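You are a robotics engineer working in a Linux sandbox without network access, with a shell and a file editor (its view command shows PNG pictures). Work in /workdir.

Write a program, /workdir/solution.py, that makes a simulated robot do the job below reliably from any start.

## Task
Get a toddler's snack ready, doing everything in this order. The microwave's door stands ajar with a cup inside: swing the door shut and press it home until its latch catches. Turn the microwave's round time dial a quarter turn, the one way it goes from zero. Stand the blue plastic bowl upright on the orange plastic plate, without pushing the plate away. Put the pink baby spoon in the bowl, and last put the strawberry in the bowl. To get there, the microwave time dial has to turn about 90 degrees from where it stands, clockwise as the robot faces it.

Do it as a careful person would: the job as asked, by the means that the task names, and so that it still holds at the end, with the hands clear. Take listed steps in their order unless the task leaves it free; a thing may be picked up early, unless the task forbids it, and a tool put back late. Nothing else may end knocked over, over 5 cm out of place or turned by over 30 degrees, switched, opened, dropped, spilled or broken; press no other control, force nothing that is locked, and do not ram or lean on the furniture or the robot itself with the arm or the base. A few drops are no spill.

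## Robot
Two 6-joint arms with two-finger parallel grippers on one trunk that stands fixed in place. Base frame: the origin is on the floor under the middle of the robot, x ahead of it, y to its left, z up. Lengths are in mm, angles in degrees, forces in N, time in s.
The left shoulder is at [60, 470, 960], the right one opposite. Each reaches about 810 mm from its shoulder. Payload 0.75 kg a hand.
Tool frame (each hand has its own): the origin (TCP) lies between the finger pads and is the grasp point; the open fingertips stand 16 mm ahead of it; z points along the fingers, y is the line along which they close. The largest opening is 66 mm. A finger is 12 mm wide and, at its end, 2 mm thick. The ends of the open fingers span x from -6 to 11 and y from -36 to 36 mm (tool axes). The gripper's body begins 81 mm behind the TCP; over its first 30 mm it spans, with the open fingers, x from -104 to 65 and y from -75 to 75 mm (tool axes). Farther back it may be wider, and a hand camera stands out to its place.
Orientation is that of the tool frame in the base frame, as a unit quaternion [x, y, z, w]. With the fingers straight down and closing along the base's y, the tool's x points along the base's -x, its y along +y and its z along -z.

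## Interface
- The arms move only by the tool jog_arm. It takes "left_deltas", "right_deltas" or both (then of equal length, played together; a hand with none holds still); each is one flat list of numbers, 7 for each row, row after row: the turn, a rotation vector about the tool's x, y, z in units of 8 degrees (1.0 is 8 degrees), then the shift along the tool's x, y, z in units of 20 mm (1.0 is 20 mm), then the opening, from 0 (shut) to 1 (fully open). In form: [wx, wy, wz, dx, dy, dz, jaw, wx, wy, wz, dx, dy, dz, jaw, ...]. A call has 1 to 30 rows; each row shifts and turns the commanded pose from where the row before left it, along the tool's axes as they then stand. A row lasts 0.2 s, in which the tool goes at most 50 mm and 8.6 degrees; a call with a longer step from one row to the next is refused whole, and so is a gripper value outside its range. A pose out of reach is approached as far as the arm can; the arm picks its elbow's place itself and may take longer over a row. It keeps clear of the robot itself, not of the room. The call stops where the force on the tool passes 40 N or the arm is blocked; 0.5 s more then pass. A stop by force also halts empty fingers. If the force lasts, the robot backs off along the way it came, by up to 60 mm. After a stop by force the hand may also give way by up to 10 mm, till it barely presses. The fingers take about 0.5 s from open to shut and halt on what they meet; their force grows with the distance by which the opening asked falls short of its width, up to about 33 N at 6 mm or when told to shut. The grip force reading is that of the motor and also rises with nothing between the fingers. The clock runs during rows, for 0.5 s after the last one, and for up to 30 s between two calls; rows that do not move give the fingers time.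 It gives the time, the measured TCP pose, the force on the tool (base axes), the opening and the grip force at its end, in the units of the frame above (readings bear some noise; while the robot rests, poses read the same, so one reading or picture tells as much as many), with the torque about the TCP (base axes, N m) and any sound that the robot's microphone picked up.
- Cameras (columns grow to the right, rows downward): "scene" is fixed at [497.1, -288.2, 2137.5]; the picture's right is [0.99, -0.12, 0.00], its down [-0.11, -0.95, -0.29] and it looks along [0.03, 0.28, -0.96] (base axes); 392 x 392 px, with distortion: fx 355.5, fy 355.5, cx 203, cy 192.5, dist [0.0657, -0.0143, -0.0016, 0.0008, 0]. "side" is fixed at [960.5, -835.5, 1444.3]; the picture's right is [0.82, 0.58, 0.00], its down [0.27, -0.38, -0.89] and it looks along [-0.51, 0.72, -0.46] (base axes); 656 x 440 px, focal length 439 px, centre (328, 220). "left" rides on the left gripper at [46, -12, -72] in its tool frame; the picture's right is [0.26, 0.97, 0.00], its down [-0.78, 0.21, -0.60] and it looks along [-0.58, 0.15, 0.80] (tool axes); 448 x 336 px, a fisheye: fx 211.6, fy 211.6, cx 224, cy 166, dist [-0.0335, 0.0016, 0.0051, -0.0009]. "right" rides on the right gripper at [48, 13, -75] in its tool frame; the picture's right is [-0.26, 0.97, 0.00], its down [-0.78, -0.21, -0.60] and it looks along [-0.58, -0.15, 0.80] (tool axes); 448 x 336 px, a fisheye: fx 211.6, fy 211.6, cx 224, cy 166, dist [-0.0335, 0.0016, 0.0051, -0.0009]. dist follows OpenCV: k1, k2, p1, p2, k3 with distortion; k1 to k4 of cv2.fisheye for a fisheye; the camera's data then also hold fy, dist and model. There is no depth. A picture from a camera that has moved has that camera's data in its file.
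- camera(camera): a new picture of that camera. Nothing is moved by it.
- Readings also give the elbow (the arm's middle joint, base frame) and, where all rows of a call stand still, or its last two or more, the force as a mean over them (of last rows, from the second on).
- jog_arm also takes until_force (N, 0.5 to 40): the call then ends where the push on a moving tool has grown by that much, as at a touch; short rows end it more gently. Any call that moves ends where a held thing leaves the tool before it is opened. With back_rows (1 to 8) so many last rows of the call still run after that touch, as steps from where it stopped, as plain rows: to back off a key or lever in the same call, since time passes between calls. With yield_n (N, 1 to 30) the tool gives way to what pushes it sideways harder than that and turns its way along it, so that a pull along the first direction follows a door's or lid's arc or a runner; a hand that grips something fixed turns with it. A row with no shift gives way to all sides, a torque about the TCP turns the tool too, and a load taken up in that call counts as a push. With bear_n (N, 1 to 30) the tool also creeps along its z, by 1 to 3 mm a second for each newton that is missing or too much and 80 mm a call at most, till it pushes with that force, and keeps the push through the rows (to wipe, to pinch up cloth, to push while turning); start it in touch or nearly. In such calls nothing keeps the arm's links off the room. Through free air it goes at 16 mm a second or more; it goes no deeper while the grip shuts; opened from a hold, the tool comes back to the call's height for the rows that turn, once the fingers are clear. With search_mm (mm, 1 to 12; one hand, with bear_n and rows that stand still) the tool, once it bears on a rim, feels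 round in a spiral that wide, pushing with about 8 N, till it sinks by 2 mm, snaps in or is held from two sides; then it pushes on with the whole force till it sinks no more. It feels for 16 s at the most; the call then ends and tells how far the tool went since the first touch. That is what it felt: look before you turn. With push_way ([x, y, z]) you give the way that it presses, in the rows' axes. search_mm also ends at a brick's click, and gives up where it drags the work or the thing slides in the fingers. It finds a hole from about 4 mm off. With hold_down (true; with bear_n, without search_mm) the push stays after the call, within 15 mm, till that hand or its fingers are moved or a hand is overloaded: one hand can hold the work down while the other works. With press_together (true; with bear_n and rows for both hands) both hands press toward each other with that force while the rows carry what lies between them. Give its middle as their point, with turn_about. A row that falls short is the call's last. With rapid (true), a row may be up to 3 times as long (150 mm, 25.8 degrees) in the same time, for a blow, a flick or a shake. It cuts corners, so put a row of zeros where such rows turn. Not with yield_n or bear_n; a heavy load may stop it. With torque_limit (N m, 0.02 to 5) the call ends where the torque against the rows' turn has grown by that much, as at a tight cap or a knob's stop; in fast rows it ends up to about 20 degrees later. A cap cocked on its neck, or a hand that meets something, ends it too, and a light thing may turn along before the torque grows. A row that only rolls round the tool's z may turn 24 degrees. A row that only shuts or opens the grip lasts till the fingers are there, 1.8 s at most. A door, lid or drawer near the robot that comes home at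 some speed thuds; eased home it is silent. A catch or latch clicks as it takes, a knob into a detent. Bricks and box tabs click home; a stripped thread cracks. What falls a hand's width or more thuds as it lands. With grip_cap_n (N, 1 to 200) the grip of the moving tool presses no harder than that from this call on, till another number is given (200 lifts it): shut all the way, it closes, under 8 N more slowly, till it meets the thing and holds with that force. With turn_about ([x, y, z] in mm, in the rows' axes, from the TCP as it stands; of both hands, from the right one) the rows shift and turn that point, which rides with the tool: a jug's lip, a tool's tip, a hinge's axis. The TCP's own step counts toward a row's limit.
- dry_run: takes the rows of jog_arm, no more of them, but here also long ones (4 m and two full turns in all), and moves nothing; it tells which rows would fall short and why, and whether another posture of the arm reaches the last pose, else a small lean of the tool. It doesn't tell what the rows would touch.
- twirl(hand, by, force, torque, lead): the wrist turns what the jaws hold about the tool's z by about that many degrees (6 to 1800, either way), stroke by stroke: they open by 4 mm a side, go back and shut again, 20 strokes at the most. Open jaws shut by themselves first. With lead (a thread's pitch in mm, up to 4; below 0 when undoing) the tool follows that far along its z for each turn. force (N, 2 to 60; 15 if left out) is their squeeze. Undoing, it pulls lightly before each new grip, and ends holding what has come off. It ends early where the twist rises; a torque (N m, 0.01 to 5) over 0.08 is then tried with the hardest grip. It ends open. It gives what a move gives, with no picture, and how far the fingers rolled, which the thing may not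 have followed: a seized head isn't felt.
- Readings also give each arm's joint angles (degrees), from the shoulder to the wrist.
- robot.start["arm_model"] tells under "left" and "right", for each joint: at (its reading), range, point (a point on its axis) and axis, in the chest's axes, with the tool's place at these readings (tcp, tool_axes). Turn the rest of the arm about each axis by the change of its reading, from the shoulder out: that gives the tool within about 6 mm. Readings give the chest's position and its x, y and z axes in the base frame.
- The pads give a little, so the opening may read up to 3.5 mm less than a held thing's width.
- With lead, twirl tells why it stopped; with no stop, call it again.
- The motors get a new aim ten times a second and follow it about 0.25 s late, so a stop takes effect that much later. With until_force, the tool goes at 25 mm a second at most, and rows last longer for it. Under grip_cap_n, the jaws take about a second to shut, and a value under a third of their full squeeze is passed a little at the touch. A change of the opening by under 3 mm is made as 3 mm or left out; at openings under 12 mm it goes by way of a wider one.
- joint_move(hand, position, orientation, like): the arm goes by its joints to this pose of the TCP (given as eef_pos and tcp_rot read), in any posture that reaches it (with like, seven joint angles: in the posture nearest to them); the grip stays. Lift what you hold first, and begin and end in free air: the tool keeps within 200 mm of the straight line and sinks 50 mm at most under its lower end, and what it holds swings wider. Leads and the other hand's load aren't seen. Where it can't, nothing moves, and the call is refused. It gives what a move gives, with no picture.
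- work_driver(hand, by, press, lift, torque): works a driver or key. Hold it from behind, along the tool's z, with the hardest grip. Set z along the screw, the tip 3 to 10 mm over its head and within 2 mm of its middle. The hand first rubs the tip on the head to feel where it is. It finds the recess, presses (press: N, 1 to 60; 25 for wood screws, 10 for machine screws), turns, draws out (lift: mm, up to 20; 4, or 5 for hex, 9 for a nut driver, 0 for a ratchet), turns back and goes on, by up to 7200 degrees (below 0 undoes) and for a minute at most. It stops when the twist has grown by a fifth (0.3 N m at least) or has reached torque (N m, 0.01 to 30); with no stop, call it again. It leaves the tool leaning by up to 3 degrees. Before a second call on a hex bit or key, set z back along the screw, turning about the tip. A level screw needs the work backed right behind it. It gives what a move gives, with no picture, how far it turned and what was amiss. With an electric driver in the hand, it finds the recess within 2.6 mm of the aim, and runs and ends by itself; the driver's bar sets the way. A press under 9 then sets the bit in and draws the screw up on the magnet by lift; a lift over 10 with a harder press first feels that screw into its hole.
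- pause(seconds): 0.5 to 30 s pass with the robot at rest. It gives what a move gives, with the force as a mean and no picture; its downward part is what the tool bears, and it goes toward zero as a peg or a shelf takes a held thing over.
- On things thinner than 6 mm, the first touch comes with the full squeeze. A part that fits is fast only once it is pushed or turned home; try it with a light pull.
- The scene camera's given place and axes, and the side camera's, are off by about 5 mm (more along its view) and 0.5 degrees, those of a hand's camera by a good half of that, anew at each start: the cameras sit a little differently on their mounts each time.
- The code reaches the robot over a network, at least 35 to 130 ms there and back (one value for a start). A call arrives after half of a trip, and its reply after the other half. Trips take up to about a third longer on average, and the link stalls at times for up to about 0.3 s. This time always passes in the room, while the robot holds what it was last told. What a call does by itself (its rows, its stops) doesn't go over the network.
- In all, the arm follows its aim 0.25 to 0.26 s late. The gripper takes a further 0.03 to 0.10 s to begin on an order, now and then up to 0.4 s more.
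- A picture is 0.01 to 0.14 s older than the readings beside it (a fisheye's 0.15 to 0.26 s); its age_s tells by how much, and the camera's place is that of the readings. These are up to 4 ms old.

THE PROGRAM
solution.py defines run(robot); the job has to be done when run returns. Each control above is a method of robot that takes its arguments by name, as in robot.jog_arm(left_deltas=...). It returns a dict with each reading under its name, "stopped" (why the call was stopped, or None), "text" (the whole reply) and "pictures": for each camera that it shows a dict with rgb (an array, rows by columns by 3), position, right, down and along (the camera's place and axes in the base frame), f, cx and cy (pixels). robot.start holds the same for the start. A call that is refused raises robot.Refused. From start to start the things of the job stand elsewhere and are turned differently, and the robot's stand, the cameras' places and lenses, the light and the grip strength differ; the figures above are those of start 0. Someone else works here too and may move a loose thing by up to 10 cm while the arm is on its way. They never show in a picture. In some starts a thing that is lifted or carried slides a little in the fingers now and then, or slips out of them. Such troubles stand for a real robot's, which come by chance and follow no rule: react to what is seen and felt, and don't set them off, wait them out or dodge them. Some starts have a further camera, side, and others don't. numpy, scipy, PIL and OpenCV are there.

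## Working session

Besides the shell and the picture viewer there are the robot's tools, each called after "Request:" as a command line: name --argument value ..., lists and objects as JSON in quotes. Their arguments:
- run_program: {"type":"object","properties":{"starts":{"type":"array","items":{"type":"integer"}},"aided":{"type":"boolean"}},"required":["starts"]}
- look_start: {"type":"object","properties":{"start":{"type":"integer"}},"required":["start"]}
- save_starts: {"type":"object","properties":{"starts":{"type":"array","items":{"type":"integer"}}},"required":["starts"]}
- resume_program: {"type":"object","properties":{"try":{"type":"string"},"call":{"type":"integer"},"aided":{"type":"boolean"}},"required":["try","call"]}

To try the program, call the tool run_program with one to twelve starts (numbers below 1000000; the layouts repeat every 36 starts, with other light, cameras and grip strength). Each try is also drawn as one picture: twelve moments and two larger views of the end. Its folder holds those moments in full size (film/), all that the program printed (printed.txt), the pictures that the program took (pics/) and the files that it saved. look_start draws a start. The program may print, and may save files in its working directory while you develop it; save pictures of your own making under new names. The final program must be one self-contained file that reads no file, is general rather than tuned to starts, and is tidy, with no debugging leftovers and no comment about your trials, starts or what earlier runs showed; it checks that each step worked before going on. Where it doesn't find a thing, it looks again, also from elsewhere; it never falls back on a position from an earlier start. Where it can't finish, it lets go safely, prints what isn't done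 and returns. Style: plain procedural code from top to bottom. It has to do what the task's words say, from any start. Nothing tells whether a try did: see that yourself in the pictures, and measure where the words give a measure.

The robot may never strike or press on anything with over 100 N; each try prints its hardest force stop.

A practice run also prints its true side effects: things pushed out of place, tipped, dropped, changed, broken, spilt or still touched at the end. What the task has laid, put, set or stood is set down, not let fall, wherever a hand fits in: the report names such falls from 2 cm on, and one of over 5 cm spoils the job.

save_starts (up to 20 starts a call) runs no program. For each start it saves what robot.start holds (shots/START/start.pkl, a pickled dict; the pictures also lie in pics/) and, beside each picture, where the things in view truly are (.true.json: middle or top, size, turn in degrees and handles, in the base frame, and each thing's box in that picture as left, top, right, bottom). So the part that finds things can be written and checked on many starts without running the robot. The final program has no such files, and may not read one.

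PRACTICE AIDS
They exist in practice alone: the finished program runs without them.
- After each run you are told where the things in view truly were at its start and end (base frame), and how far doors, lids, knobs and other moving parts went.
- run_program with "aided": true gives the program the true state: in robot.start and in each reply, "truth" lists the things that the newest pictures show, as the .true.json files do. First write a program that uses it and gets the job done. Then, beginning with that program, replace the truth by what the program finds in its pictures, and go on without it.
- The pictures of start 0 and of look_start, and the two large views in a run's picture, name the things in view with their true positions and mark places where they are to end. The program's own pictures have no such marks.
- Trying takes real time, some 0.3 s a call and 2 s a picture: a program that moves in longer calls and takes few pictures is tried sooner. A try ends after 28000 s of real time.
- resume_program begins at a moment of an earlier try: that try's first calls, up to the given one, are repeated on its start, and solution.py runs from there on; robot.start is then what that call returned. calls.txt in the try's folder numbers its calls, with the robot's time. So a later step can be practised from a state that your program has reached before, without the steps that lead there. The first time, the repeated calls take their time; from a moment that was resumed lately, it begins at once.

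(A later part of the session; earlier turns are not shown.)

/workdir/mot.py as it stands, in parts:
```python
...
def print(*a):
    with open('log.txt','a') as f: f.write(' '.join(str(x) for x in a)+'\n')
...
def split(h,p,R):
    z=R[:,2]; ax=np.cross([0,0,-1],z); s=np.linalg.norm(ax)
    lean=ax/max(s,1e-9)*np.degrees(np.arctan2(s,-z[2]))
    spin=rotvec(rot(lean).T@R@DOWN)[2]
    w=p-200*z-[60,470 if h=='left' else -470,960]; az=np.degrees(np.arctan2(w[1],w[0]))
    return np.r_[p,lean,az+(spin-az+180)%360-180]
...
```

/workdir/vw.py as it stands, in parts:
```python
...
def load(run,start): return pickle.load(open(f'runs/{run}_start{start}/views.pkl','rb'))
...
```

```bash
cd /workdir; cat src/c_microwave.py; cat src/z_dev.py; cat sub.py
```

```text
# ---------------------------------------------------------------- the microwave

def find_microwave():
    """Looks along the counter for the microwave's panel, then measures it from nearer."""
    for y, z in ((150, 1135), (300, 1135), (0, 1135), (80, 1090), (220, 1180), (-80, 1100)):
        move('left', [365, y, z], leaning(72, 0))
        found = find_panel(snap('left'))
        if found:
            reach('left', found[0] + [-280, 10, 70], leaning(72, 0), within=8)
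            state['dial'] = (find_panel(snap('left')) or found)[0]
            state['counter'] = state['dial'][2] - DIAL_HEIGHT
            return True
    return False


def dial_axes():
    """Tool axes that face the dial as squarely as the arm's reach allows."""
    for toward in range(0, -26, -2):
        R = leaning(80, toward)
        if np.linalg.norm(wrist('left', state['dial'] - [13, 0, 0], R)) < 562:
            break
    return R


def view_panel():
    """Measures the panel from close by. Gives that picture and the hand's error of turn, or None."""
    R = dial_axes()
    for offset in ([0, 0, -12], [-25, 0, -20], [-10, 15, 0], [-50, -15, -10]):
        reach('left', state['dial'] - 95 * R[:, 2] + offset, R, within=3)
        if width('left') < OPEN - 3:
            set_jaw('left', OPEN, rows=1)
        view = snap('left')
        found = find_panel(view)
        if found and np.linalg.norm(found[0] - state['dial']) < 40:
            state['dial'] = found[0]
            return turned(view, found[1]), found[1]
    return None


def on_door(angle):
    """The pose of shut fingertips on the door's face, near its handle, with the door open by that angle."""
    return state['dial'] + HINGE + rot(0, 0, -angle) @ [-4, -290, 75], leaning(64, -min(.6 * angle, 30))


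def press_door(longest):
    """Pushes on the door till it clicks or the force stops the hand; then adds short pushes that grow up to that length."""
    state['clicked'] = False
    home, R = on_door(0)
    while not state['clicked'] and pose('left')[0][0] < home[0] + 15:
        if not move('left', [pose('left')[0][0] + 3, home[1], home[2]], R, step=1.6):
            break
    stalled, (p, R) = pose('left')[0], state['command']['left']
    for length in np.arange(3, longest, 1.3):
        if state['clicked'] or pose('left')[0][0] > stalled[0] + 7:
            break
        jog('left', [(p + [length, 0, 0], R, 0)] * 2)
        force = re.search(r'at (\d+) N', state['reading']['stopped'] or '')
        if force and int(force[1]) > 68:
            break


def shut_door():
    """Swings the door to and presses it home, more firmly if the latch hasn't caught."""
    move('left', state['dial'] + [-290, 180, 85], leaning(64, -20), 0)
    angles = (48, 36, 24, 14, 8)
    for longest in (0, 13, 16, 19):
        move('left', *on_door(angles[0]), 0)
        for angle in angles[1:]:
            move('left', *on_door(angle), step=8)
        move('left', *on_door(4.5), step=4)
        press_door(longest)
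        withdraw('left', on_door(0)[0] - [50, 0, 0], on_door(0)[1])
        move('left', state['dial'] + [-130, 100, 60], leaning(70, -5))
        seen = view_panel()
        angle = door_angle(seen[0], state['dial']) if seen else 8
        if angle < 1.3 or state['clicked'] and angle < 2:
            return True
        move('left', state['dial'] + [-130, 100, 60], leaning(70, -5), 0)
        angles = (14, 8)
    return False


def turn_dial():
    """Pinches the dial's bar and turns it clockwise till its pointer is seen a quarter turn from zero."""
    for attempt in range(5):
        seen = view_panel()
        if not seen:
            return False
        angle = dial_angle(seen[0], state['dial'])
        if abs(angle - 90) < 7 or attempt == 4:
            return abs(angle - 90) < 15
        square = seen[1].T @ dial_axes()
        R = square @ rot(0, 0, angle)
        bar = state['dial'] - [13.5, 0, 0]
        reach('left', bar - 40 * R[:, 2], R, 26)
        reach('left', bar - 18 * R[:, 2], R, step=8, within=1)
        if not creep('left', bar, R, step=3, feel=6):
            bar += R[:, 2] * ((pose('left')[0] - bar) @ R[:, 2] - 2.5)
            move('left', bar, R)
        set_jaw('left', 0, grip_cap_n=12)
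        if 5 < width('left') < 22:
            move('left', bar, square @ rot(0, 0, 90), turn=4)
        set_jaw('left', 30)
        creep('left', bar - 25 * R[:, 2], step=4)
        withdraw('left', bar - 60 * R[:, 2], step=25)


# ================= development hooks
import pickle as _pk, time as _tm, traceback as _tb, sys as _sys
np.set_printoptions(precision=1, suppress=True, linewidth=220)
_D = dict(calls=0, views=[], truth={}, all=[])
def _log(*a):
    with open('log.txt', 'a') as f: f.write(' '.join(str(x) for x in a) + '\n')
_N = {'plastic bowl': 'bowl', 'plastic plate': 'plate', 'baby spoon': 'spoon', 'strawberry': 'strawberry', 'microwave door': 'door', 'microwave time dial': 'dial'}
def _tr(name):
    t = _D['truth'].get(name)
    return '' if not t else f"T{name}={t['now']}" if 'now' in t else f"T{name}={t['centre']} yaw {t['yaw']} tilt {t.get('tilt')} z{t.get('foot_top_z')}"
class _R:
    def __init__(s, r): s.r = r; s.start = r.start
    def __getattr__(s, k):
        def f(**kw):
            r = getattr(s.r, k)(**kw); _D['calls'] += 1
            _D['all'].append((k, kw, {a: b for a, b in r.items() if a not in ('pictures', 'truth')}))
            for t in r.get('truth', []):
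                if t['name'] in _N and 'centre' in t: _D['truth'][_N[t['name']]] = t
            h = [l for l in r['text'].split('\n') if l.startswith('heard')]
            if h or r.get('stopped'): _log('   !!', _D['calls'], k, h, (r.get('stopped') or '')[:170])
            return r
        return f
def _wrap(name, before=None, after=None):
    g = globals(); f = g[name]
    def w(*a, **k):
        if before: before(*a, **k)
        t = _tm.process_time(); r = f(*a, **k); _D['dt'] = round(_tm.process_time() - t, 1)
        if after: after(r, *a, **k)
        return r
    g[name] = w
def _mv(r, hand, p, R=None, *a, **k):
    q, Q = pose(hand); s = state['reading']
    _log('      .', _D['calls'], _sys._getframe(2).f_code.co_name, hand[0], q, 'err', q - np.array(p), 'F', s[hand + '_contact_force'], 'w', s[hand + '_width'], 'J', [round(x) for x in s[hand + '_joint angles']], 'd', round(np.linalg.norm(wrist(hand, q, Q))), 'b', state['bias'][hand])
_wrap('move', after=_mv)
_wrap('set_jaw', after=lambda r, h, o, **k: _log('   jaw', _D['calls'], o, 'w', width(h), 'grip', state['reading'][h + '_grip_force']))
def _loc(r, view, name, level, expected=None, held=False):
    _D['views'].append((dict(view, rgb=view['rgb'].astype(np.float16), shade=None), name, level, expected, held, _D['truth'].get(name), r, _D['calls']))
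    _log('   locate', _D['calls'], name, 'hand' if view['fisheye'] else 'fixed', 'held' * held, r and (r[0], round(float(heading(r[1][:, 0]))), rotvec(r[2])), _tr(name), _D['dt'])
_wrap('locate', after=_loc)
_wrap('find_panel', after=lambda r, v: _log('   panel', _D['calls'], r and (r[0], rotvec(r[1])), _D['dt']))
_wrap('door_angle', after=lambda r, *a: _log('   door', round(r, 1), _tr('door')))
_wrap('dial_angle', after=lambda r, *a: _log('   dial', r, _tr('dial')))
_wrap('press_door', after=lambda r, firmly: _log('   pressed', firmly, rotvec(pose('left')[1] @ on_door(0)[1].T), state['clicked'], pose('left')[0] - on_door(0)[0], _tr('door')))
def _ax(R): return f'tilt {np.degrees(np.arccos(-R[2, 2])):.0f} toward {heading(R[:, 2]):.0f}'
_wrap('plan_pick', after=lambda r, n: _log('  plan_pick', n, r and (r[0], r[1][0], _ax(r[1][1]), r[2][0], _ax(r[2][1]), round(np.linalg.norm(wrist(r[0], *r[2])))), _D['dt']))
_wrap('plan_put', after=lambda r, h, n, hold, *a: _log('  plan_put', n, r and (r[0][0], _ax(r[0][1]), 'thing', r[1][0] - place[GOAL[n]][0] * r[2], rotvec(r[1][1] @ rot(0, 0, -heading(r[1][1][:, 0]))), 'goal' if r[2] else 'relay', round(np.linalg.norm(wrist(h, *r[0]))))))
_wrap('seen_hold', after=lambda r, v, h, n, hold: n != 'strawberry' and _log('   hold', n, width(h), r[0], rotvec(r[1] @ hold[1].T), 'same' * (r is hold)))
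_wrap('let_go', before=lambda h, n: _log('   before release', _D['calls'], _tr(n), _tr(GOAL[n])), after=lambda r, h, n: _log('   after release', _D['calls'], _tr(n), _tr(GOAL[n])))
_wrap('area_in_bowl', after=lambda r, v, n: _log('   area', n, round(r)))
_wrap('count_served', after=lambda r, n: _log('# served', r, 'off', round(off_centre()), 'shift', state['shift'], 'counter', round(state['counter']), 'call', _D['calls'], 't', state['reading']['time_s']))
for _n in ('shut_door', 'turn_dial', 'pick'):
    _wrap(_n, after=lambda r, *a, _n=_n: _log('#', _n, [x for x in a if isinstance(x, str)], bool(r), 'call', _D['calls'], 't', state['reading']['time_s']))
_run = run
def run(robot):
    try: _run(_R(robot))
    except Exception:
        _log(_tb.format_exc()); raise
    finally:
        _pk.dump(_D['views'], open('views.pkl', 'wb'))
        _pk.dump([('start', {}, {a: b for a, b in robot.start.items() if a not in ('pictures', 'truth')})] + _D['all'], open('calls.pkl', 'wb'))
A,B,C,D,Z='src/a_motion.py','src/b_vision.py','src/c_microwave.py','src/d_things.py','src/z_dev.py'
def sub(f, a, b, n=1):
    s=open(f).read(); assert s.count(a)>=1, (f,a); open(f,'w').write(s.replace(a,b) if n==0 else s.replace(a,b,n))
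def between(f, a, b, new):
    s=open(f).read(); i=s.index(a); j=s.index(b,i+1) if b else len(s); open(f,'w').write(s[:i]+new+s[j:])
```

```bash
cd /workdir; cat src/b_vision.py
```

```text
# ---------------------------------------------------------------- cameras

def project(view, points):
    q = (points - view['at']) @ view['axes']
    k = view['dist']
    if view['fisheye']:
        r = np.hypot(q[..., 0], q[..., 1]) + 1e-9
        t = np.arctan2(r, q[..., 2])
        s = t * (1 + k[0] * t ** 2 + k[1] * t ** 4 + k[2] * t ** 6 + k[3] * t ** 8) / r
        x, y = q[..., 0] * s, q[..., 1] * s
    else:
        a, b = q[..., 0] / q[..., 2], q[..., 1] / q[..., 2]
        r = a * a + b * b
        s = 1 + k[0] * r + k[1] * r * r + k[4] * r ** 3
        x, y = a * s + 2 * k[2] * a * b + k[3] * (r + 2 * a * a), b * s + k[2] * (r + 2 * b * b) + 2 * k[3] * a * b
    return np.stack([x, y], -1) * view['K'].diagonal()[:2] + view['K'][:2, 2]


def rays(view, pixels):
    """The directions of pixels, in the camera's axes."""
    undo = cv2.fisheye.undistortPoints if view['fisheye'] else cv2.undistortPoints
    xy = undo(np.array(pixels, float).reshape(-1, 1, 2), view['K'], view['dist']).reshape(-1, 2)
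    return unit(np.c_[xy, np.ones(len(xy))])


def sample(view, points, image):
    return map_coordinates(image, np.moveaxis(project(view, points), -1, 0)[::-1], order=1, mode='nearest')


def turned(view, E):
    """The view as it is if the hand truly stands turned by E, about its fingertips, from its reading."""
    return dict(view, at=view['pivot'] + E @ (view['at'] - view['pivot']), axes=E @ view['axes'])


def as_view(picture):
    """A picture with its camera's data, and with the colour cast taken out."""
    rgb = picture['rgb'].astype(np.float32) + 1
    grey = rgb[(rgb.min(2) > .7 * rgb.max(2)) & (rgb.min(2) > 25) & (rgb.max(2) < 235)]
    at = np.array(picture['position'], float)
    view = {'rgb': rgb / np.median(grey / grey.mean(1)[:, None], axis=0), 'shade': np.log(rgb.mean(2) + 14),
            'at': at, 'pivot': at, 'axes': np.array([picture[k] for k in ('right', 'down', 'along')], float).T,
            'K': np.array([[picture['f'], 0, picture['cx']], [0, picture.get('fy', picture['f']), picture['cy']], [0, 0, 1.]]),
            'dist': np.array(picture.get('dist', np.zeros(5)), float), 'fisheye': picture.get('model') == 'fisheye'}
    y, x = np.indices(rgb.shape[:2])
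    view['hidden'] = np.uint8(view['fisheye'] & (np.hypot(x - picture['cx'], y - picture['cy']) > 1.03 * picture['f']))
    view['hidden'][[0, -1]] = view['hidden'][:, [0, -1]] = 1
    return view


def find_mount(hand, view):
    """The camera's true place and its axes in the tool frame, from where it sees the outline of the open fingers."""
    p, R = pose(hand)
    view = dict(view, at=R.T @ (view['at'] - p) + TIP, axes=R.T @ view['axes'])
    corners = np.array([[13.3, 47.3, -9], [9.5, 32.6, 16], [-1.1, 32.6, 16], [-15.1, 36.3, -24]])
    points, normals = [], []
    for side in (1, -1):
        for a, b in zip(corners[:-1], corners[1:]):
            points.append(np.linspace(a, b, 14)[1:-1] * [1, side, 1])
            normals.append(unit(np.gradient(project(view, points[-1]), axis=0))[:, ::-1] * [-side, side])
    points, normals = np.vstack(points), np.vstack(normals)
    grey = gaussian_filter(np.sqrt(view['rgb'].mean(2) + 5), 1)

    def darkness(shift):
        pixels = project(view, points - shift[..., None, :])
        a, b = [map_coordinates(grey, np.moveaxis(pixels + k * normals, -1, 0)[::-1], order=1) for k in (1, -1)]
        return (b - a).mean(-1)

    shifts = np.mgrid[-13.5:14:1.5, -13.5:14:1.5, -15:15.1:1.5].reshape(3, -1).T
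    simplex = shifts[darkness(shifts).argmin()] + np.eye(4, 3)
    best = minimize(darkness, simplex[3], method='Nelder-Mead', options={'initial_simplex': simplex, 'xatol': .05})
    return view['at'] + best.x, view['axes']


def snap(camera):
    """A new picture; that of a hand's camera has the fingers marked as hidden."""
    reply = state['robot'].camera(camera=camera)
    view = as_view(reply['pictures'][camera])
    if camera not in HANDS:
        view['at'] += state['shift']
    else:
        p, R = pose(camera)
        at, axes = state['mount'][camera]
        view.update(at=p + R @ (at - TIP), axes=R @ axes, pivot=p)
        finger = np.array([[18, 70, -45], [18, 33, -40], [9.5, 0, 16], [-1.1, 0, 16], [-29, 7, -64], [-29, 70, -64]])
        outline = np.linspace(finger[:-1], finger[1:], 8, axis=1).reshape(-1, 3) + [0, width(camera) / 2, 0]
        for side in (1, -1):
            pixels = project(view, p + (outline * [1, side, 1] - TIP) @ R.T)
            cv2.fillPoly(view['hidden'], [pixels.round().astype(np.int32)], 1)
    return view


# ---------------------------------------------------------------- seeing the microwave

# The microwave's front, from the foot of its dial: x into it, y to the left, z up.
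KEYS = np.array([[0, y, z] for z in (87, 57) for y in (30, 0, -30)] + [[0, 25.5, -63], [0, -25.5, -63]])
KEY_RADII = [8.3] * 6 + [10] * 2
DISPLAY = np.array([2., 0, 131])
HINGE = np.array([4., 431, 0])
DIAL_HEIGHT, COUNTER_DEPTH = 118, 240      # how far the counter's top and its front edge lie from the dial


def key_maps(view, dial, size):
    """For each key, how much the picture looks like its ring at shifts of up to size mm from where it belongs."""
    y, z = np.meshgrid(np.arange(70., -71, -1), np.arange(125., -101, -1))
    pixels = project(view, np.stack([0 * y, y, z], -1) + dial).astype(np.float32)
    panel = cv2.remap(view['shade'].astype(np.float32), pixels[..., 0], pixels[..., 1], cv2.INTER_CUBIC,
                      borderMode=cv2.BORDER_REPLICATE)
    match = {}
    for radius in set(KEY_RADII):
        off = np.hypot(*np.mgrid[-15:16, -15:16]) - radius
        ring = np.exp(-off ** 2 / 2) - .5 * np.exp(-(off - 2.3) ** 2 / 2) - .5 * np.exp(-(off + 2.3) ** 2 / 2)
        match[radius] = cv2.filter2D(panel, -1, ring - ring.mean())
    return np.array([cv2.getRectSubPix(match[r], (2 * size + 1,) * 2, (70 - k[1], 125 - k[2])) for r, k in zip(KEY_RADII, KEYS)])


def best_shift(m):
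    i, j = np.array(np.unravel_index(m[1:-1, 1:-1].argmax(), np.array(m.shape) - 2)) + 1
    y, z = [np.clip(.5 * (a - c) / min(a - 2 * b + c, -1e-6), -1, 1) for a, b, c in (m[i, j - 1:j + 2], m[i - 1:i + 2, j])]
    return np.array([0, len(m) // 2 - j - y, len(m) // 2 - i - z])


def find_panel(view):
    """The dial's foot and the hand's error of turn, from the lit display and the keys under it; or None."""
    red, green, blue = cv2.split(cv2.GaussianBlur(view['rgb'], (3, 3), .6))
    cyan = (np.minimum(green, blue) - red) * (green > .65 * blue) * (blue > .85 * green)
    lit = (cyan > 14) & (cyan > .1 * green) & (cyan > .4 * cv2.dilate(cyan, np.ones((15, 15))))
    boxes = cv2.connectedComponentsWithStats(cv2.morphologyEx(lit.astype(np.uint8), cv2.MORPH_CLOSE, np.ones((7, 7))))[2][1:]
    best, x = 0, None
    for box in sorted(boxes, key=lambda b: -cyan[b[1]:b[1] + b[3], b[0]:b[0] + b[2]].max() * min(b[4], 100))[:3]:
        ray = view['axes'] @ rays(view, box[:2] + (box[2:4] - 1) / 2)[0]
        if box[4] < 25 or ray[0] < .4:
            continue
        for distance in 110 * 1.03 ** np.arange(62):
            display = view['at'] + ray * distance / ray[0]
            ends = project(view, display + np.array([[0, 33, 0], [0, -33, 0]]))
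            if not .55 < box[2] / np.linalg.norm(ends[0] - ends[1]) < 1.6:
                continue
            for roll in (-6, -3, 0, 3, 6):
                dial = view['pivot'] + rot(roll, 0, 0) @ (display - view['pivot']) - DISPLAY
                maps = key_maps(turned(view, rot(roll, 0, 0)), dial, 8).transpose(1, 2, 0)
                match = np.sqrt(np.clip(cv2.dilate(maps, np.ones((3, 3))), 0, 15)).mean(2)
                if match.max() > best:
                    best, x = match.max(), np.r_[dial + best_shift(match), roll, 0, 0]
    if x is None:
        return None
    for size in (6, 4, 3):
        guess = turned(view, rot(x[3:]))
        maps = key_maps(guess, x[:3], size)
        strength = maps.max((1, 2))
        rims = x[:3] + KEYS[:, None] + [[0, 9, 0], [0, -9, 0], [0, 0, 9], [0, 0, -9]]
        good = (strength > .4 * np.sort(strength)[-4]) & ~sample(guess, rims, view['hidden']).any(1)
        if good.sum() < 4:
            return None
        seen = project(guess, x[:3] + KEYS + [best_shift(m) for m in maps])[good]
        fitted = least_squares(lambda x: np.r_[(project(turned(view, rot(x[3:])), x[:3] + KEYS[good]) - seen).ravel() / .3,
                                               x[3:] / 3], x, loss='soft_l1')
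        x = fitted.x
    agree = np.hypot(*fitted.fun[:-3].reshape(-1, 2).T) < 2.7
    return (x[:3], rot(x[3:])) if agree.sum() >= 6 and KEYS[good][agree][:, 2].min() < 0 else None


def door_angle(view, dial):
    """How far the door stands open, from where its bright handle is seen; it counts as open if that isn't found."""
    z = np.arange(-70., 25, 3)
    handle = np.c_[-44.5 * (1 - ((z - 34) / 150) ** 2), 0 * z - 346, z]
    angles, match = np.arange(-2, 8, .1), []
    for angle in angles:
        middle = dial + HINGE + handle @ rot(0, 0, -angle).T
        across = unit(np.cross(middle - view['at'], UP))
        at = {k: sample(view, middle + k * across, view['shade']) for k in (-14, -12, -7, 0, 7, 12, 14)}
        edges = np.minimum(at[7] - at[12], .5) + np.minimum(at[-7] - at[-12], .5)
        match.append(np.mean(edges + .5 * (at[0] - np.maximum(at[14], at[-14]))))
    return angles[np.argmax(match)] if max(match) > .5 else angles[-1]


def dial_angle(view, dial):
    """How far the dial is turned, from the white pointer on its bar."""
    along, across = np.meshgrid(np.linspace(9, 15, 5), [0, -1, 1, -3.5, 3.5])
    pointer = np.stack([0 * along - 21, across, along], -1)
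    angles = np.arange(-20, 250)
    at = np.array([sample(view, dial + pointer @ rot(a, 0, 0).T, view['shade']).mean(1) for a in angles]).T
    return angles[np.argmax(at[0] - np.maximum(at[3], at[4]) + .5 * (at[1] + at[2] - at[3] - at[4]))]


# ---------------------------------------------------------------- seeing the things

def rings(*levels, x=0, squash=1):
    a = np.radians(np.arange(0, 360, 7.5))
    return np.vstack([np.c_[x + r * np.cos(a), squash * r * np.sin(a), z + 0 * a] for r, z in levels])


# The convex parts of each thing, from the middle of its foot; the spoon's head points along x.
SHAPE = {'plate': [rings((90, 21.5), (90, 17), (55, 0))],
         'bowl': [rings((60, 45.5), (57.5, 36), (49.5, 17), (26, 0))],
         'spoon': [rings((22.3, 8), (14, 0), x=47.7, squash=.63),
                   np.array([[x, side * y, z] for x, y in ((-70, 6.5), (-26, 6.3), (26, 4.4)) for side in (1, -1) for z in (0, 3.2)])],
         'strawberry': [rings((11.7, 0), (15, 3.7), (14, 14), (9.2, 24), (2.6, 31.5))]}
# Hue, how far glare draws it back as the saturation falls, its tolerance, and the least saturation.
COLOUR = {'plate': (31, 5, 9, .09), 'bowl': (217, -5, 20, .25), 'spoon': (338, 2.5, 20, .13), 'strawberry': (6, 0, 14, .45)}
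COVERED_BY = {'plate': ('bowl', 'spoon'), 'bowl': ('spoon', 'strawberry'), 'spoon': ('strawberry',), 'strawberry': ()}


def coloured(view, name):
    """The pixels that have a thing's colour."""
    hue, saturation, value = cv2.split(cv2.cvtColor(cv2.GaussianBlur(view['rgb'], (3, 3), .6), cv2.COLOR_RGB2HSV))
    middle, drift, tolerance, least = COLOUR[name]
    off = (hue + drift / (saturation + .01) - middle + 180) % 360 - 180
    own = saturation * ((abs(off) < tolerance) & (saturation * value > 14))
    return ((own > least) & (own > .5 * cv2.dilate(own, np.ones((5, 5))))).astype(np.uint8)


def beyond(corners, directions):
    """By how many radians each of these directions lies outside the convex outline of those of the corners."""
    w = unit(corners.mean(0))
    u = unit(np.cross(w, [0, 1, 0]))
    flat = corners @ np.c_[u, np.cross(w, u)] / np.maximum(corners @ w, .05)[:, None]
    hull = corners[cv2.convexHull(1000 * flat.astype(np.float32), returnPoints=False)[:, 0]]
    return (directions @ unit(np.cross(np.roll(hull, -1, 0), hull)).T).max(1)


def outside(view, parts, c, Q, directions):
    """By how many pixels these rays pass outside the outline of convex parts that stand at c with the axes Q."""
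    return view['K'][0, 0] * np.min([beyond(unit((part @ Q.T + c - view['at']) @ view['axes']), directions) for part in parts], axis=0)


def fit_outline(view, name, edge, c, Q, loose, about):
    """Shifts a thing, turns it about a point and tilts the camera, within about loose, till its outline lies on the edge's rays."""
    def moved(x):
        return about + rot(0, 0, x[3]) @ (c - about) + x[:3], rot(0, 0, x[3]) @ Q

    def gap(x):
        return outside(turned(view, rot(x[4], x[5], 0)), SHAPE[name], *moved(x), edge) + .4

    x = np.zeros(6)
    for scale in (20, 12, 8, 5, 3, 2, 1.5, 1, 1, 1):
        e = gap(x)
        J = np.array([gap(x + .05 * k) - e for k in np.eye(6)]).T / .05
        weight = min(1, 20 / len(e)) * max(scale / 2, 1) ** 2 / (scale ** 2 + e * e)
        doubt = np.linalg.inv(J.T * weight @ J + np.diag(loose ** -2.))
        step = doubt @ (J.T @ (weight * e) + x / loose ** 2)
        x -= step / max(1, abs(step).max() / 15)
    return *moved(x), rot(x[4], x[5], 0), np.sqrt(doubt[0, 0] + doubt[1, 1])


def overlap(view, name, c, Q, mask, blob, hidden):
    """The share that a thing's outline and the pixels of its colour have in common; glare counts for little."""
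    pixels = project(view, np.vstack(SHAPE[name]) @ Q.T + c)
    low, high = np.clip([pixels.min(0) - 2, pixels.max(0) + 3], 0, mask.shape[::-1]).astype(int)
    step = 1 + max(high - low) // 120
    grid = np.mgrid[low[0]:high[0]:step, low[1]:high[1]:step].reshape(2, -1).T
    grid = grid[hidden[grid[:, 1], grid[:, 0]] == 0]
    if len(grid) < 12:
        return 0
    x, y = grid[outside(view, SHAPE[name], c, Q, rays(view, grid)) < 0].T
    glare = (view['rgb'][y, x].mean(1) > 215) > mask[y, x]
    return mask[y, x].sum() / max(len(x) - .75 * glare.sum() + (blob > hidden).sum() / step ** 2 - blob[y, x].sum(), 1)


def blobs(view, name):
    """The pixels of a thing's colour, those where it can't be seen, and its larger patches, each with its edge's rays."""
    near = np.ones((9, 9) if view['fisheye'] else (3, 3))
    covered = np.zeros_like(view['hidden'])
    for other in COVERED_BY[name]:
        covered |= cv2.morphologyEx(coloured(view, other), cv2.MORPH_OPEN, np.ones((3, 3) if view['fisheye'] else (2, 2)))
    hidden = view['hidden'] | covered
    smooth = np.log(cv2.GaussianBlur(view['rgb'], (5, 5), 1) + 25)
    sharp = cv2.morphologyEx(smooth, cv2.MORPH_GRADIENT, np.ones((3, 3))).max(2) > .15
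    mask = cv2.morphologyEx(coloured(view, name) & ~view['hidden'], cv2.MORPH_CLOSE, near[:5, :5])
    labels = cv2.connectedComponents(cv2.dilate(mask | covered * (name == 'bowl'), near[:7, :7]))[1] * mask
    sizes = np.bincount(labels.ravel())[1:]
    patches = []
    for label in np.argsort(-sizes)[:min(6, (sizes > 20).sum())] + 1:
        blob = (labels == label).astype(np.uint8)
        pixels = np.vstack(cv2.findContours(blob, cv2.RETR_EXTERNAL, cv2.CHAIN_APPROX_NONE)[0])[:, 0]
        edge = rays(view, pixels)
        real = (sharp > cv2.dilate(hidden, near))[pixels[:, 1], pixels[:, 0]]
        convex = real & (beyond(edge, edge) * view['K'][0, 0] > -2 - np.sqrt(blob.sum()) / 30)
        for kept in (real, convex) if name != 'spoon' and convex.sum() < .95 * real.sum() else (real,):
            if kept.sum() >= 10:
                patches.append((blob, edge[kept][::1 + kept.sum() // 250]))
    return mask, hidden, patches


def locate(view, name, level, expected=None, held=False):
    """A thing's place and axes and the hand's error of turn, or None. It stands at about that level, unless it is held."""
    mask, hidden, patches = blobs(view, name)
    size = np.ptp(np.vstack(SHAPE[name]), axis=0)
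    spin = 45 if name == 'spoon' else .01
    loose = np.array([200, 200, 8, spin, 3, 3] if view['fisheye'] else [200, 200, 2, spin, .01, .01])
    gripped = np.array([3, 3, 3, spin / 3, 5, 5])
    pieces = [patch for patch in patches if expected is not None and outside(view, SHAPE[name], *expected, patch[1]).min() < 8]
    if name == 'spoon' and len(pieces) > 1:
        patches.append((sum(blob for blob, edge in pieces), np.vstack([edge for blob, edge in pieces])))
    best, found = .5, None
    for blob, edge in patches:
        directions = rays(view, np.argwhere(blob)[::1 + int(blob.sum()) // 500, ::-1]) @ view['axes'].T
        ground = view['at'] + directions * (level + .6 * size[2] - view['at'][2]) / np.minimum(directions[:, 2:], -.02)
        middle = np.median(ground, axis=0)
        way = np.linalg.svd(ground - middle, full_matrices=False)[2][0]
        low, high = np.percentile((ground - middle) @ way, [1, 99])
        guesses = []
        if expected is not None and outside(view, SHAPE[name], *expected, directions @ view['axes']).min() < 0:
            guesses.append((*expected, gripped if held else np.minimum(loose, [15, 15, 8, 15, 3, 3]), .03))
        near = min(np.linalg.norm(middle - s) for s in SHOULDER.values()) < 950
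        if near and not held and .4 < (high - low) / size[0] < 6:
            middle = (middle + way * (low + high) / 2 * (name == 'spoon')) * [1, 1, 0] + level * UP
            guesses += [(middle, rot(0, 0, heading(way) + turn), loose, 0) for turn in ((0, 180) if name == 'spoon' else (0,))]
        for c, Q, freedom, bonus in guesses:
            c, Q, E, doubt = fit_outline(view, name, edge, c, Q, freedom, view['pivot'] if held else c)
            score = overlap(turned(view, E), name, c, Q, mask, blob, hidden) + bonus
            if score > best and doubt < 20 and (held or abs(c[2] - level) < 30 and np.linalg.norm(rotvec(E)) < 11):
                best, found = score, (c, Q, E)
    return found
```

```bash
cd /workdir; cat src/d_things.py
```

```text
# ---------------------------------------------------------------- planning a pick and a place

GOAL = {'bowl': 'plate', 'spoon': 'bowl', 'strawberry': 'bowl'}
JAW = {'bowl': 30, 'spoon': 32, 'strawberry': 52}           # the opening to come at a thing with
RELEASE = {'bowl': 26, 'spoon': 24, 'strawberry': 39}       # the opening to let go of it with
GRIP = {'bowl': 200, 'spoon': 200, 'strawberry': 3.5}
HELD_WIDTH = {'bowl': (.8, 14), 'spoon': (3, 24), 'strawberry': (18, 38)}
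FLOOR = {'plate': 7, 'bowl': 5}                             # the height of the inside bottom
TURNS = np.arange(0, 360, 15)
SPARE = 6                                                   # reach kept in hand where a hold isn't measured yet
DEAD_END = 1000                                             # the cost of a spot from which there is no way on
# The heights of the round things' tops at distances from their middles, with some room round their sides.
PROFILE = {'plate': ([50, 84, 96, 98], [7, 22, 22, -99]), 'bowl': ([21, 43, 52, 66, 68], [5, 19, 46, 46, -99]),
           'strawberry': ([22, 24], [33, -99])}


def columns(rows):
    return [np.array(column, float) for column in zip(*rows)]


def holds(name):
    """The ways to hold a thing: their costs, and the fingertips' place and the tool's axes in the thing's frame."""
    ways = []
    if name == 'bowl':
        for slant in (0, 15, 30, 42):
            for side in (1, -1):
                G = leaning(21 - slant / 7, 0) @ rot(0, 0, 90 * side) @ rot(0, -slant, 0)
                ways.append((slant / 30, [-51.5, -10 * side * np.tan(np.radians(slant)), 27], G))
    if name == 'spoon':
        for along in (-50, -20, 8):
            for toward in (0, 180):
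                for tilt in (0, 15, 30, 40, 48):
                    ways.append(((tilt / 40) ** 2 + (8 - along) / 150, [along, 0, 5.3 * np.sin(np.radians(tilt))], leaning(tilt, toward)))
    if name == 'strawberry':
        for tilt in (15, 25, 35, 45, 52):
            ways.append((abs(tilt - 30) / 30, [6 * np.sin(np.radians(tilt)), 0, 5 + tilt / 14], leaning(tilt, 0)))
    return columns(ways)


def leeway(name):
    """Turns of the tool from a hold, with their costs, that the thing follows as the fingers shut on it."""
    if name == 'bowl':
        return [((tilt / 13) ** 2, rot(0, -tilt, 0)) for tilt in (0, 7, 14, 21)]
    if name == 'spoon':
        return [((skew / 9) ** 2, rot(0, 0, skew)) for skew in (0, 12, -12, 24, -24, 36, -36)]
    return [(0, np.eye(3))]


def stances(name):
    """The ways a thing may meet a level top, each with its cost, shift and axes. The bowl may touch with its foot's edge first."""
    ways = []
    for tilt in (0, 7, 14, 21) if name == 'bowl' else (0,):
        Q = rot(0, -tilt, 0)
        ways += [((tilt / 9) ** 2, rot(0, 0, turn) @ (26 * Q[:, 0] - [26, 0, 0]), rot(0, 0, turn) @ Q) for turn in TURNS]
    return ways


def goal_poses(name):
    """The poses in which a thing may be let go on its goal: cost, place and axes."""
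    poses = []
    for cost, shift, T in stances(name):
        if name == 'bowl':
            poses += [(cost + (off / 9) ** 2, shift - off * unit(T[:, 0] * [1, 1, 0]), T) for off in (0, 7, 14)]
        if name == 'spoon':
            for slope in (24, 18, 12, 6):
                Q = T @ rot(0, slope, 0)
                over_rim = 70 - (101 - slope / 2) / np.cos(np.radians(slope))
                poses.append((((24 - slope) / 12) ** 2, T @ [-59, 0, 45] - Q @ [over_rim, 0, 0], Q))
        if name == 'strawberry':
            for tilt in (-12, 0, 12):
                Q = T @ rot(0, -tilt, 0)
                poses += [(abs(tilt) / 12 + (z / 10) ** 2, T @ [x, y, z], Q)
                          for x in (-16, -8, 0, 8, 16) for y in (-12, 0, 12) for z in range(6, 31, 4)]
    cost, c, Q = columns(poses)
    c += place[GOAL[name]][0] + FLOOR[GOAL[name]] * UP
    if name == 'strawberry':
        cost += np.maximum(surface(c, 'strawberry') - c[:, 2], 0)
    return cost, c, Q


def counter_poses(name):
    """Poses in which a thing may be set down on the way, on the strip of counter before the microwave's front."""
    edge = state['dial'][0] - COUNTER_DEPTH
    spots = np.array([(edge + x, y, state['counter']) for x in (45, 60, 80, 110)
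                      for y in (*range(-400, -160, 40), *range(-160, 140, 10))])
    cost, shift, Q = columns(stances(name))
    outline = np.vstack(SHAPE[name])[::5]
    outline = np.vstack([outline, outline + 8 * unit(outline * [1, 1, 0]), [[0, 0, 0]]])
    there = spots[:, None, None] + outline @ Q[:len(TURNS)].transpose(0, 2, 1)
    blocked = (surface(there, name) > there[..., 2] + 3).any(2) | (there[..., 0].mean(2) < edge + 38)
    by_edge = (np.maximum(edge + 20 - there[..., 0].min(2), 0) / 30) ** 2
    cost = cost + np.tile(np.where(blocked, np.inf, by_edge), len(cost) // len(TURNS))
    return cost.ravel(), (spots[:, None] + shift).reshape(-1, 3), np.tile(Q, (len(spots), 1, 1))


def surface(points, without):
    """The height of what lies under points: counter, microwave, and all things but one."""
    by_microwave = (points[..., 0] > state['dial'][0] - 45) & (points[..., 1] > state['dial'][1] - 65)
    top = state['counter'] + 400 * by_microwave
    for name, (c, Q) in place.items():
        offset = points - c
        if name == 'spoon' != without:
            x, y = np.moveaxis(offset @ rot(0, 0, heading(Q[:, 0]))[:, :2], -1, 0)
            over = (abs(x) < 74) & (abs(y) < np.where(x > 26, 17, 10))
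            top = np.maximum(top, over * (c[2] + x * Q[2, 0] + np.where(x > 26, 7, 4)))
        elif name != without:
            top = np.maximum(top, c[2] + np.interp(np.hypot(offset[..., 0], offset[..., 1]), *PROFILE[name]))
    return top


def gripper(opening):
    """Points on the fingers and on the body, from the fingertips, in the tool's axes."""
    edges = [[(9.5, 1, 16), (13, 14, -9), (18, 37, -45)], [(-1, 1, 16), (-15, 4, -24), (-29, 30, -64)], [(9.5, 1, 16), (13, 2, -9), (18, 2, -45)]]
    finger = np.vstack([np.linspace(a, b, 4, endpoint=False) for e in edges for a, b in zip(e, e[1:])] + [(18, 37, -45)]) + [0, opening / 2, 0]
    body = [(x, y, -81) for x, y in ((65, 0), (65, 25), (45, 50), (25, 75), (-40, 75), (-104, 40))]
    half = np.vstack([finger, body])
    return np.vstack([half, half * [1, -1, 1]]) - TIP


def alike(R, axes, degrees):
    return (R * axes).sum((-2, -1)) > 1 + 2 * np.cos(np.radians(degrees))


def pose_cost(hand, name, p, R, opening, spare):
    """How ill these tool poses suit the arm: its reach, its joints' ranges, room for the gripper, and what it has tried."""
    w = wrist(hand, p, R)
    length = np.linalg.norm(w, axis=1)
    rise, bend = arm_angles(hand, p, R)
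    ahead, slope = unit(w * [1, 1, 0]), np.radians(rise - bend)[:, None]
    forearm, left = np.cos(slope) * ahead + np.sin(slope) * UP, np.cross(UP, ahead)
    along, beside, under = [np.einsum('ni,nij->jn', axis, R) for axis in (forearm, left, np.cross(left, forearm))]
    roll, pitch, spin = np.degrees([np.arctan2(beside[2], under[2]), np.arccos(along[2].clip(-1, 1)), np.arctan2(along[1], -along[0])])
    cost = (np.maximum(length - 535, 0) / 18) ** 2 + (np.maximum(length + spare - 574, 0) / 2) ** 2 + (roll / 60) ** 2 + (spin / 160) ** 4
    cost += sum(2 * alike(R, axes, 20) * (np.linalg.norm(p - q, axis=1) < 60) for by, q, axes in state['tried'] if by == hand)
    possible = (rise > 13) & (pitch > 10) & (pitch < 118) & (abs(roll) < 140) & (abs(spin) < 165)
    points = gripper(opening)
    there = p[possible, None] + points @ R[possible].transpose(0, 2, 1)
    lacking = np.full(len(p), np.inf)
    lacking[possible] = (surface(there, name) - there[..., 2] - .08 * points[:, 2]).max(1, initial=0)
    return np.where(lacking > 9, np.inf, cost + (np.maximum(lacking - 2, 0) / 2) ** 2)


def hold_costs(hand, name, hold, poses, opening, spare=SPARE, turn=np.eye(3)):
    """For each hold and each pose of the thing: the cost, the fingertips' place and the tool's axes."""
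    own, c, Q = poses
    p = c + np.einsum('nij,hj->hni', Q, hold[0])
    R = Q @ turn @ hold[1][:, None]
    possible = np.isfinite(own) & (np.linalg.norm(wrist(hand, p, R), axis=2) < STRETCH + 12)
    cost = np.full(possible.shape, np.inf)
    cost[possible] = pose_cost(hand, name, p[possible], R[possible], opening, spare)
    return own + cost, p, R


def end_poses(name):
    """The poses in which a carry may end, and how many of them are on the goal.

    Those on the counter come last, each with the cost of the best way on from there in one or two more carries."""
    (effort, *hold), goal, (own, c, Q) = holds(name), goal_poses(name), counter_poses(name)
    direct = np.array([hold_costs(hand, name, hold, goal, RELEASE[name])[0].min(1) for hand in HANDS])
    there = np.array([hold_costs(hand, name, hold, (own, c, Q), JAW[name])[0] for hand in HANDS])
    rest, ways = direct, len(stances(name))
    for _ in range(2):
        onward = 5 + (there + (effort + rest)[..., None]).min((0, 1))
        if name != 'spoon':
            onward = np.repeat(onward.reshape(-1, ways).min(1), ways)
        rest = np.minimum(direct, (there + onward).min(2))
    return [np.concatenate(pair) for pair in zip(goal, (own + np.minimum(onward, DEAD_END), c, Q))], len(goal[0])


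def plan_pick(name):
    """The best hand, hold and tool pose to take a thing with, or None."""
    c, Q = place[name]
    Q = np.array([Q] if name == 'spoon' else [rot(0, 0, turn) for turn in TURNS])
    (effort, *hold), ends = holds(name), end_poses(name)[0]
    best, plan = DEAD_END, None
    for hand in HANDS:
        rest = effort + hold_costs(hand, name, hold, ends, RELEASE[name])[0].min(1)
        for extra, turn in leeway(name):
            cost, p, R = hold_costs(hand, name, hold, (extra, c, Q), JAW[name], 0, turn)
            cost += rest[:, None] - 1.5 * alike(R, pose(hand)[1], 10)
            h, n = np.unravel_index(cost.argmin(), cost.shape)
            if cost[h, n] < best:
                best, plan = cost[h, n], (hand, (hold[0][h], hold[1][h]), (p[h, n], R[h, n]))
    return plan


def plan_put(hand, name, hold, before=None):
    """The best tool pose to let go of a held thing in, the thing's pose then, and whether that is its goal; or None.

    It keeps to the plan before, unless another is clearly better."""
    ends, goals = end_poses(name)
    cost, p, R = [column[0] for column in hold_costs(hand, name, (hold[0][None], hold[1][None]), ends, RELEASE[name], 0)]
    on_goal = np.arange(len(cost)) < goals
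    if before:
        cost += 10 * (on_goal != before[2]) - 1.5 * alike(R, before[0][1], 10)
    n = cost.argmin()
    return ((p[n], R[n]), (ends[1][n], ends[2][n]), on_goal[n]) if np.isfinite(cost[n]) else before


def agreement(before, after):
    """How well two tool poses agree, from 0 to 3."""
    gap = np.linalg.norm(after[0] - before[0]) + np.linalg.norm(rotvec(after[1] @ before[1].T))
    return sum(gap < limit for limit in (55, 28, 13))


# ---------------------------------------------------------------- finding the things

def off_centre():
    return np.hypot(*(place['bowl'][0] - place['plate'][0])[:2])


def level_of(name):
    on_plate = name == 'bowl' and 'bowl' in place and 'plate' in place and off_centre() < 60
    return state['counter'] + FLOOR['plate'] * on_plate


def note(name, c, Q):
    """Notes a thing's place; a spoon that lies in the bowl goes with it."""
    if name == 'bowl' and 'spoon' in place and place['spoon'][1][2, 0] < -.3:
        place['spoon'] = place['spoon'][0] + c - place['bowl'][0], place['spoon'][1]
    place[name] = c, Q


def measure(view, name):
    """Notes where a picture shows a thing, and tells whether it does.

    Where a hand sees it only a little off, the error lies in the arm's readings, so all places are shifted alike."""
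    expected = (np.r_[place[name][0][:2], level_of(name)], place[name][1]) if name in place else None
    found = locate(view, name, level_of(name), expected)
    if not found:
        return False
    if view['fisheye'] and expected:
        shift = found[0] - expected[0]
        shift *= (abs(shift[2]) < 22) * np.where(UP, 1, np.hypot(*shift[:2]) < 35)
        place.update({other: (c + shift, Q) for other, (c, Q) in place.items()})
        state['counter'] += shift[2]
        state['shift'] = state['shift'] + shift
    note(name, *found[:2])
    return True


def search(names):
    """Looks for things with the fixed cameras, then over the counter with each hand. Gives those that aren't found."""
    lookouts = [('right', 5), ('right', 35), ('left', -30), ('left', -50), ('right', -20)]
    for camera, toward in [(camera, None) for camera in state['fixed cameras']] + lookouts:
        for hand in HANDS:
            park(hand)
        if not names:
            break
        if camera in HANDS:
            travel(camera, SHOULDER[camera] + rot(0, 0, toward) @ [410, 0, 170], leaning(20, toward), OPEN)
        view = snap(camera)
        names = [name for name in names if not measure(view, name)]
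    return names


def area_in_bowl(view, name):
    """How many square millimetres of a thing show within the bowl's rim."""
    c = place['bowl'][0]
    pixels = np.argwhere(coloured(view, name))[:, ::-1]
    if len(pixels) == 0:
        return 0
    count = (outside(view, [rings((56, 45.5))], c, np.eye(3), rays(view, pixels)) < 0).sum()
    return count * (np.linalg.norm(c - view['at']) / view['K'][0, 0]) ** 2


def count_served(so_far):
    """How many of bowl, spoon and strawberry are seen on their goals. What was there before needs less proof."""
    if off_centre() > (36 if so_far else 26):
        return 0
    views = [snap(camera) for camera in state['fixed cameras']]
    for served, name, area in ((1, 'spoon', 400), (2, 'strawberry', 200)):
        if max(area_in_bowl(view, name) for view in views) < (area / 3 if so_far > served else area):
            return served
    return 3


# ---------------------------------------------------------------- picking and placing

def is_held(hand, name):
    return HELD_WIDTH[name][0] < width(hand) < HELD_WIDTH[name][1]


def seen_hold(view, hand, name, hold):
    """The hold as the hand's picture shows it, since things settle and slide in the fingers."""
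    p, R = pose(hand)
    Q = R @ hold[1].T
    found = name != 'strawberry' and locate(view, name, p[2], (p - Q @ hold[0], Q), held=True)
    if not found:
        return hold
    c, Q, E = found
    tips, axes = Q.T @ (p - c), Q.T @ E @ R
    if name == 'spoon':
        return (tips, axes) if abs(tips[0]) < 75 and np.hypot(*tips[1:]) < 14 else hold
    square = rot(0, 0, heading(hold[0]) - heading(tips))
    return (square @ tips, square @ axes) if 42 < np.hypot(*tips[:2]) < 66 and 15 < tips[2] < 50 else hold


def let_go(hand, name):
    """Opens the fingers slowly and draws them back along their length."""
    set_jaw(hand, RELEASE[name], rows=4)
    p, R = pose(hand)
    creep(hand, p - 24 * R[:, 2] + 6 * UP)
    withdraw(hand, p - 50 * R[:, 2] + 25 * UP, R, step=15)


def approach(name):
    """Brings open fingers near a thing in three stages, looking and planning anew at each. Gives the last plan, or None."""
    stage, plan = 0, plan_pick(name)
    for _ in range(12):
        if not plan or stage == 3:
            return plan
        hand, hold, (p, R) = plan
        if stage == 0:
            park(HANDS[hand == 'left'])
            travel(hand, p - 75 * R[:, 2] + 50 * UP, R, OPEN)
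        else:
            back, above = (52, 24) if stage == 1 else (38, 8)
            reach(hand, p - back * R[:, 2] + above * UP, R, step=15, within=3)
        if not measure(snap(hand), name) and stage < 2:
            state['tried'].append((hand, p, R))
            return None
        plan = plan_pick(name)
        stage = min(stage + 1, agreement((p, R), plan[2])) if plan and plan[0] == hand else 0
    return None


def pick(name):
    """Grips a thing and lifts it a little. Gives the hand and its hold, or None."""
    plan = approach(name)
    if not plan:
        return None
    hand, hold, (p, R) = plan
    reach(hand, p - 30 * R[:, 2] + 3 * UP, R, JAW[name], step=10)
    creep(hand, p + 5 * UP * (name == 'spoon'), R)
    if name == 'spoon':
        touch_down(hand, 25)
    set_jaw(hand, 0, grip_cap_n=GRIP[name])
    if is_held(hand, name):
        reach(hand, pose(hand)[0] + 25 * UP, step=8, within=8)
    if is_held(hand, name):
        return hand, hold
    state['tried'].append((hand, p, R))
    let_go(hand, name)
    return None


def carry(hand, name, hold, p, R):
    """Takes a held thing to a pose, or above it, as low as what lies on the way allows. Tells whether it is still held."""
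    points = np.vstack([(np.vstack(SHAPE[name]) - hold[0]) @ hold[1], gripper(width(hand))])
    path = [blended(blend) for blend in np.linspace(lean_and_spin(hand, *pose(hand)), lean_and_spin(hand, p, R), 13)]
    there = np.array([q + points @ Q.T for q, Q in path])
    lift = np.clip((surface(there, name) + 20 - there[..., 2]).max(1), 0, 90)
    far = agreement(pose(hand), (p, R)) == 0
    for i in (0, 3, 6, 9, 12) if far else (0, 12):
        by = lift[max(i - 3, 0):i + 4].max() if far else lift.max()
        if (i or by > 5) and not move(hand, path[i][0] + by * UP, path[i][1], step=20, turn=5):
            break
    else:
        reach(hand, p + lift[-1] * UP, R, step=12, within=4)
    if is_held(hand, name):
        return True
    set_jaw(hand, RELEASE[name])
    return False


def put(hand, name, hold):
    """Carries a held thing to its goal, or to a spot from which that can be reached, and sets it down there."""
    stage, plan = 0, plan_put(hand, name, hold)
    if not plan:
        touch_down(hand, 50)
        let_go(hand, name)
        return
    first = plan[0]
    for _ in range(6):
        (p, R), thing, on_goal = plan
        back = on_goal * {'bowl': (40, 25), 'spoon': (60, 40), 'strawberry': (65, 45)}[name][stage]
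        if not carry(hand, name, hold, p - back * R[:, 2] + back / 3 * UP, R):
            return
        view = snap(hand)
        hold = seen_hold(view, hand, name, hold)
        if on_goal and not measure(view, GOAL[name]):
            carry(hand, name, hold, p - 120 * R[:, 2], R)
            any(measure(snap(camera), GOAL[name]) for camera in [hand] + state['fixed cameras'])
        plan = plan_put(hand, name, hold, plan)
        stage = min(stage + 2 - on_goal, agreement((p, R), plan[0]))
        if stage >= 2:
            break

    (p, R), (c, Q), on_goal = plan
    if not carry(hand, name, hold, p + 12 * UP, R):
        return
    by_touch = name == 'bowl' or not on_goal
    creep(hand, p + 4 * UP * by_touch, R)
    if by_touch:
        touch_down(hand, 20)
    let_go(hand, name)
    state['tried'] += [(hand, *first), (hand, p, R)]
    T = rot(0, 0, heading(Q[:, 0]))
    if name == 'spoon' and on_goal:
        note(name, place['bowl'][0] + T @ [-30, 0, 33], T @ rot(0, 28, 0))
    else:
        note(name, c, T)


def serve():
    """Takes bowl, spoon and strawberry to their goals in turn, checking all after each carry. Gives how many are there."""
    names, served = list(GOAL), 0
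    for carries_left in range(15, -1, -1):
        if search(['plate', 'bowl']):
            break
        before, served = served, count_served(served)
        if served == 3 or not carries_left:
            break
        if served != before:
            state['tried'] = []
        if names[served] in search(names[max(served, 1):]):
            break
        held = pick(names[served])
        if held:
            seen_with_empty_hand = {key: state[key] for key in ('counter', 'shift')}
            put(held[0], names[served], held[1])
            state.update(seen_with_empty_hand)
    return served


# ---------------------------------------------------------------- the job

STEPS = ('shut the microwave door', 'turn the time dial', 'stand the bowl on the plate', 'put the spoon in the bowl',
         'put the strawberry in the bowl')


def run(robot):
    place.clear()
    state.update(robot=robot, reading=robot.start, clicked=False, counter=0, shift=np.zeros(3), tried=[],
                 mount={}, jaw={}, bias={}, command={})
    state['fixed cameras'] = [camera for camera in ('scene', 'side') if camera in robot.start['pictures']]
    for hand in HANDS:
        reset_command(hand)
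        state['jaw'][hand] = OPEN
        state['mount'][hand] = find_mount(hand, as_view(robot.start['pictures'][hand]))
    park('right')

    if not (find_microwave() and shut_door()):
        done = 0
    elif not turn_dial():
        done = 1
    else:
        done = 2 + serve()

    for hand in HANDS:
        park(hand)
    print('Not done: ' + '; '.join(STEPS[done:]) + '.' if STEPS[done:] else 'The snack is ready.')
```

```bash
cd /workdir; ls runs; ls runs/012* | head -30; cat t21.py | head -50; cat lg.sh; python3 - <<'E'
import json,glob
s={}
for f in sorted(glob.glob('shots/*/pics/*scene.true.json')):
    t=json.load(open(f)); t=t if isinstance(t,list) else t.get('things',t)
    for o in t:
        if 'dial' in o['name']:
            s.setdefault(tuple(round(x) for x in o.get('centre',o.get('handle',[0,0,0]))),[]).append(f.split('/')[1])
print(s)
E
```

```text
003_start0
004_start0
005_start15
005_start3
006_start0
006_start15
006_start3
007_start14
007_start24
007_start3
008_start15
008_start3
009_start0
009_start1
009_start24
009_start26
009_start29
009_start6
010_start0
010_start1
010_start24
010_start26
010_start29
010_start6
011_start36
011_start37
011_start40
011_start45
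011_start47
011_start58
012_start101
012_start102
012_start104
012_start105
012_start106
012_start74
012_start84
012_start85
012_start91
012_start92
012_start93
012_start97
runs/012_start101:
calls.pkl
calls.txt
film
film.png
log.txt
pics
printed.txt
solution.py
views.pkl

runs/012_start102:
calls.pkl
calls.txt
film
film.png
log.txt
pics
printed.txt
solution.py
views.pkl

runs/012_start104:
calls.pkl
calls.txt
film
film.png
log.txt
pics
printed.txt
from vt import *
ims=[]
for a in sys.argv[2:]:
    run,start,calls=a.split(':')
    for rec in load(run,start):
        if str(rec[-1]) in calls.split(',') and rec[1]==sys.argv[1]: ims.append(draw((prep(rec[0]),*rec[1:])))
sheet(ims)
#!/bin/sh
# lg.sh run start from_call to_call [all]
awk -v a=$3 -v b=$4 -v all=$5 '{ if (match($0,/^ +(\.|locate|jaw|panel|!!|before release|after release) [0-9]+/)) { n=split(substr($0,RSTART,RLENGTH),t," "); c=t[n] } if (c>=a && c<=b && (all!="" || $1!=".")) print }' runs/$1_start$2/log.txt | sed -e 's/array//g; s/  */ /g; s/\[ /[/g; s/(the readings are from.*//; s/the force on the tool passed its limit//' | cut -c1-${W:-200}
{(748, 250, 1033): ['0', '13', '2', '29', '34', '4'], (748, 149, 1033): ['1'], (698, 200, 1033): ['10', '14', '16', '23', '24', '26', '27', '28', '3', '35', '5', '6'], (698, 300, 1033): ['11', '21', '22', '25', '32', '33', '8', '9'], (698, 100, 1033): ['12', '30'], (698, 50, 1033): ['15', '19'], (698, 199, 1033): ['18'], (698, 49, 1033): ['20'], (698, 149, 1033): ['7']}
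```

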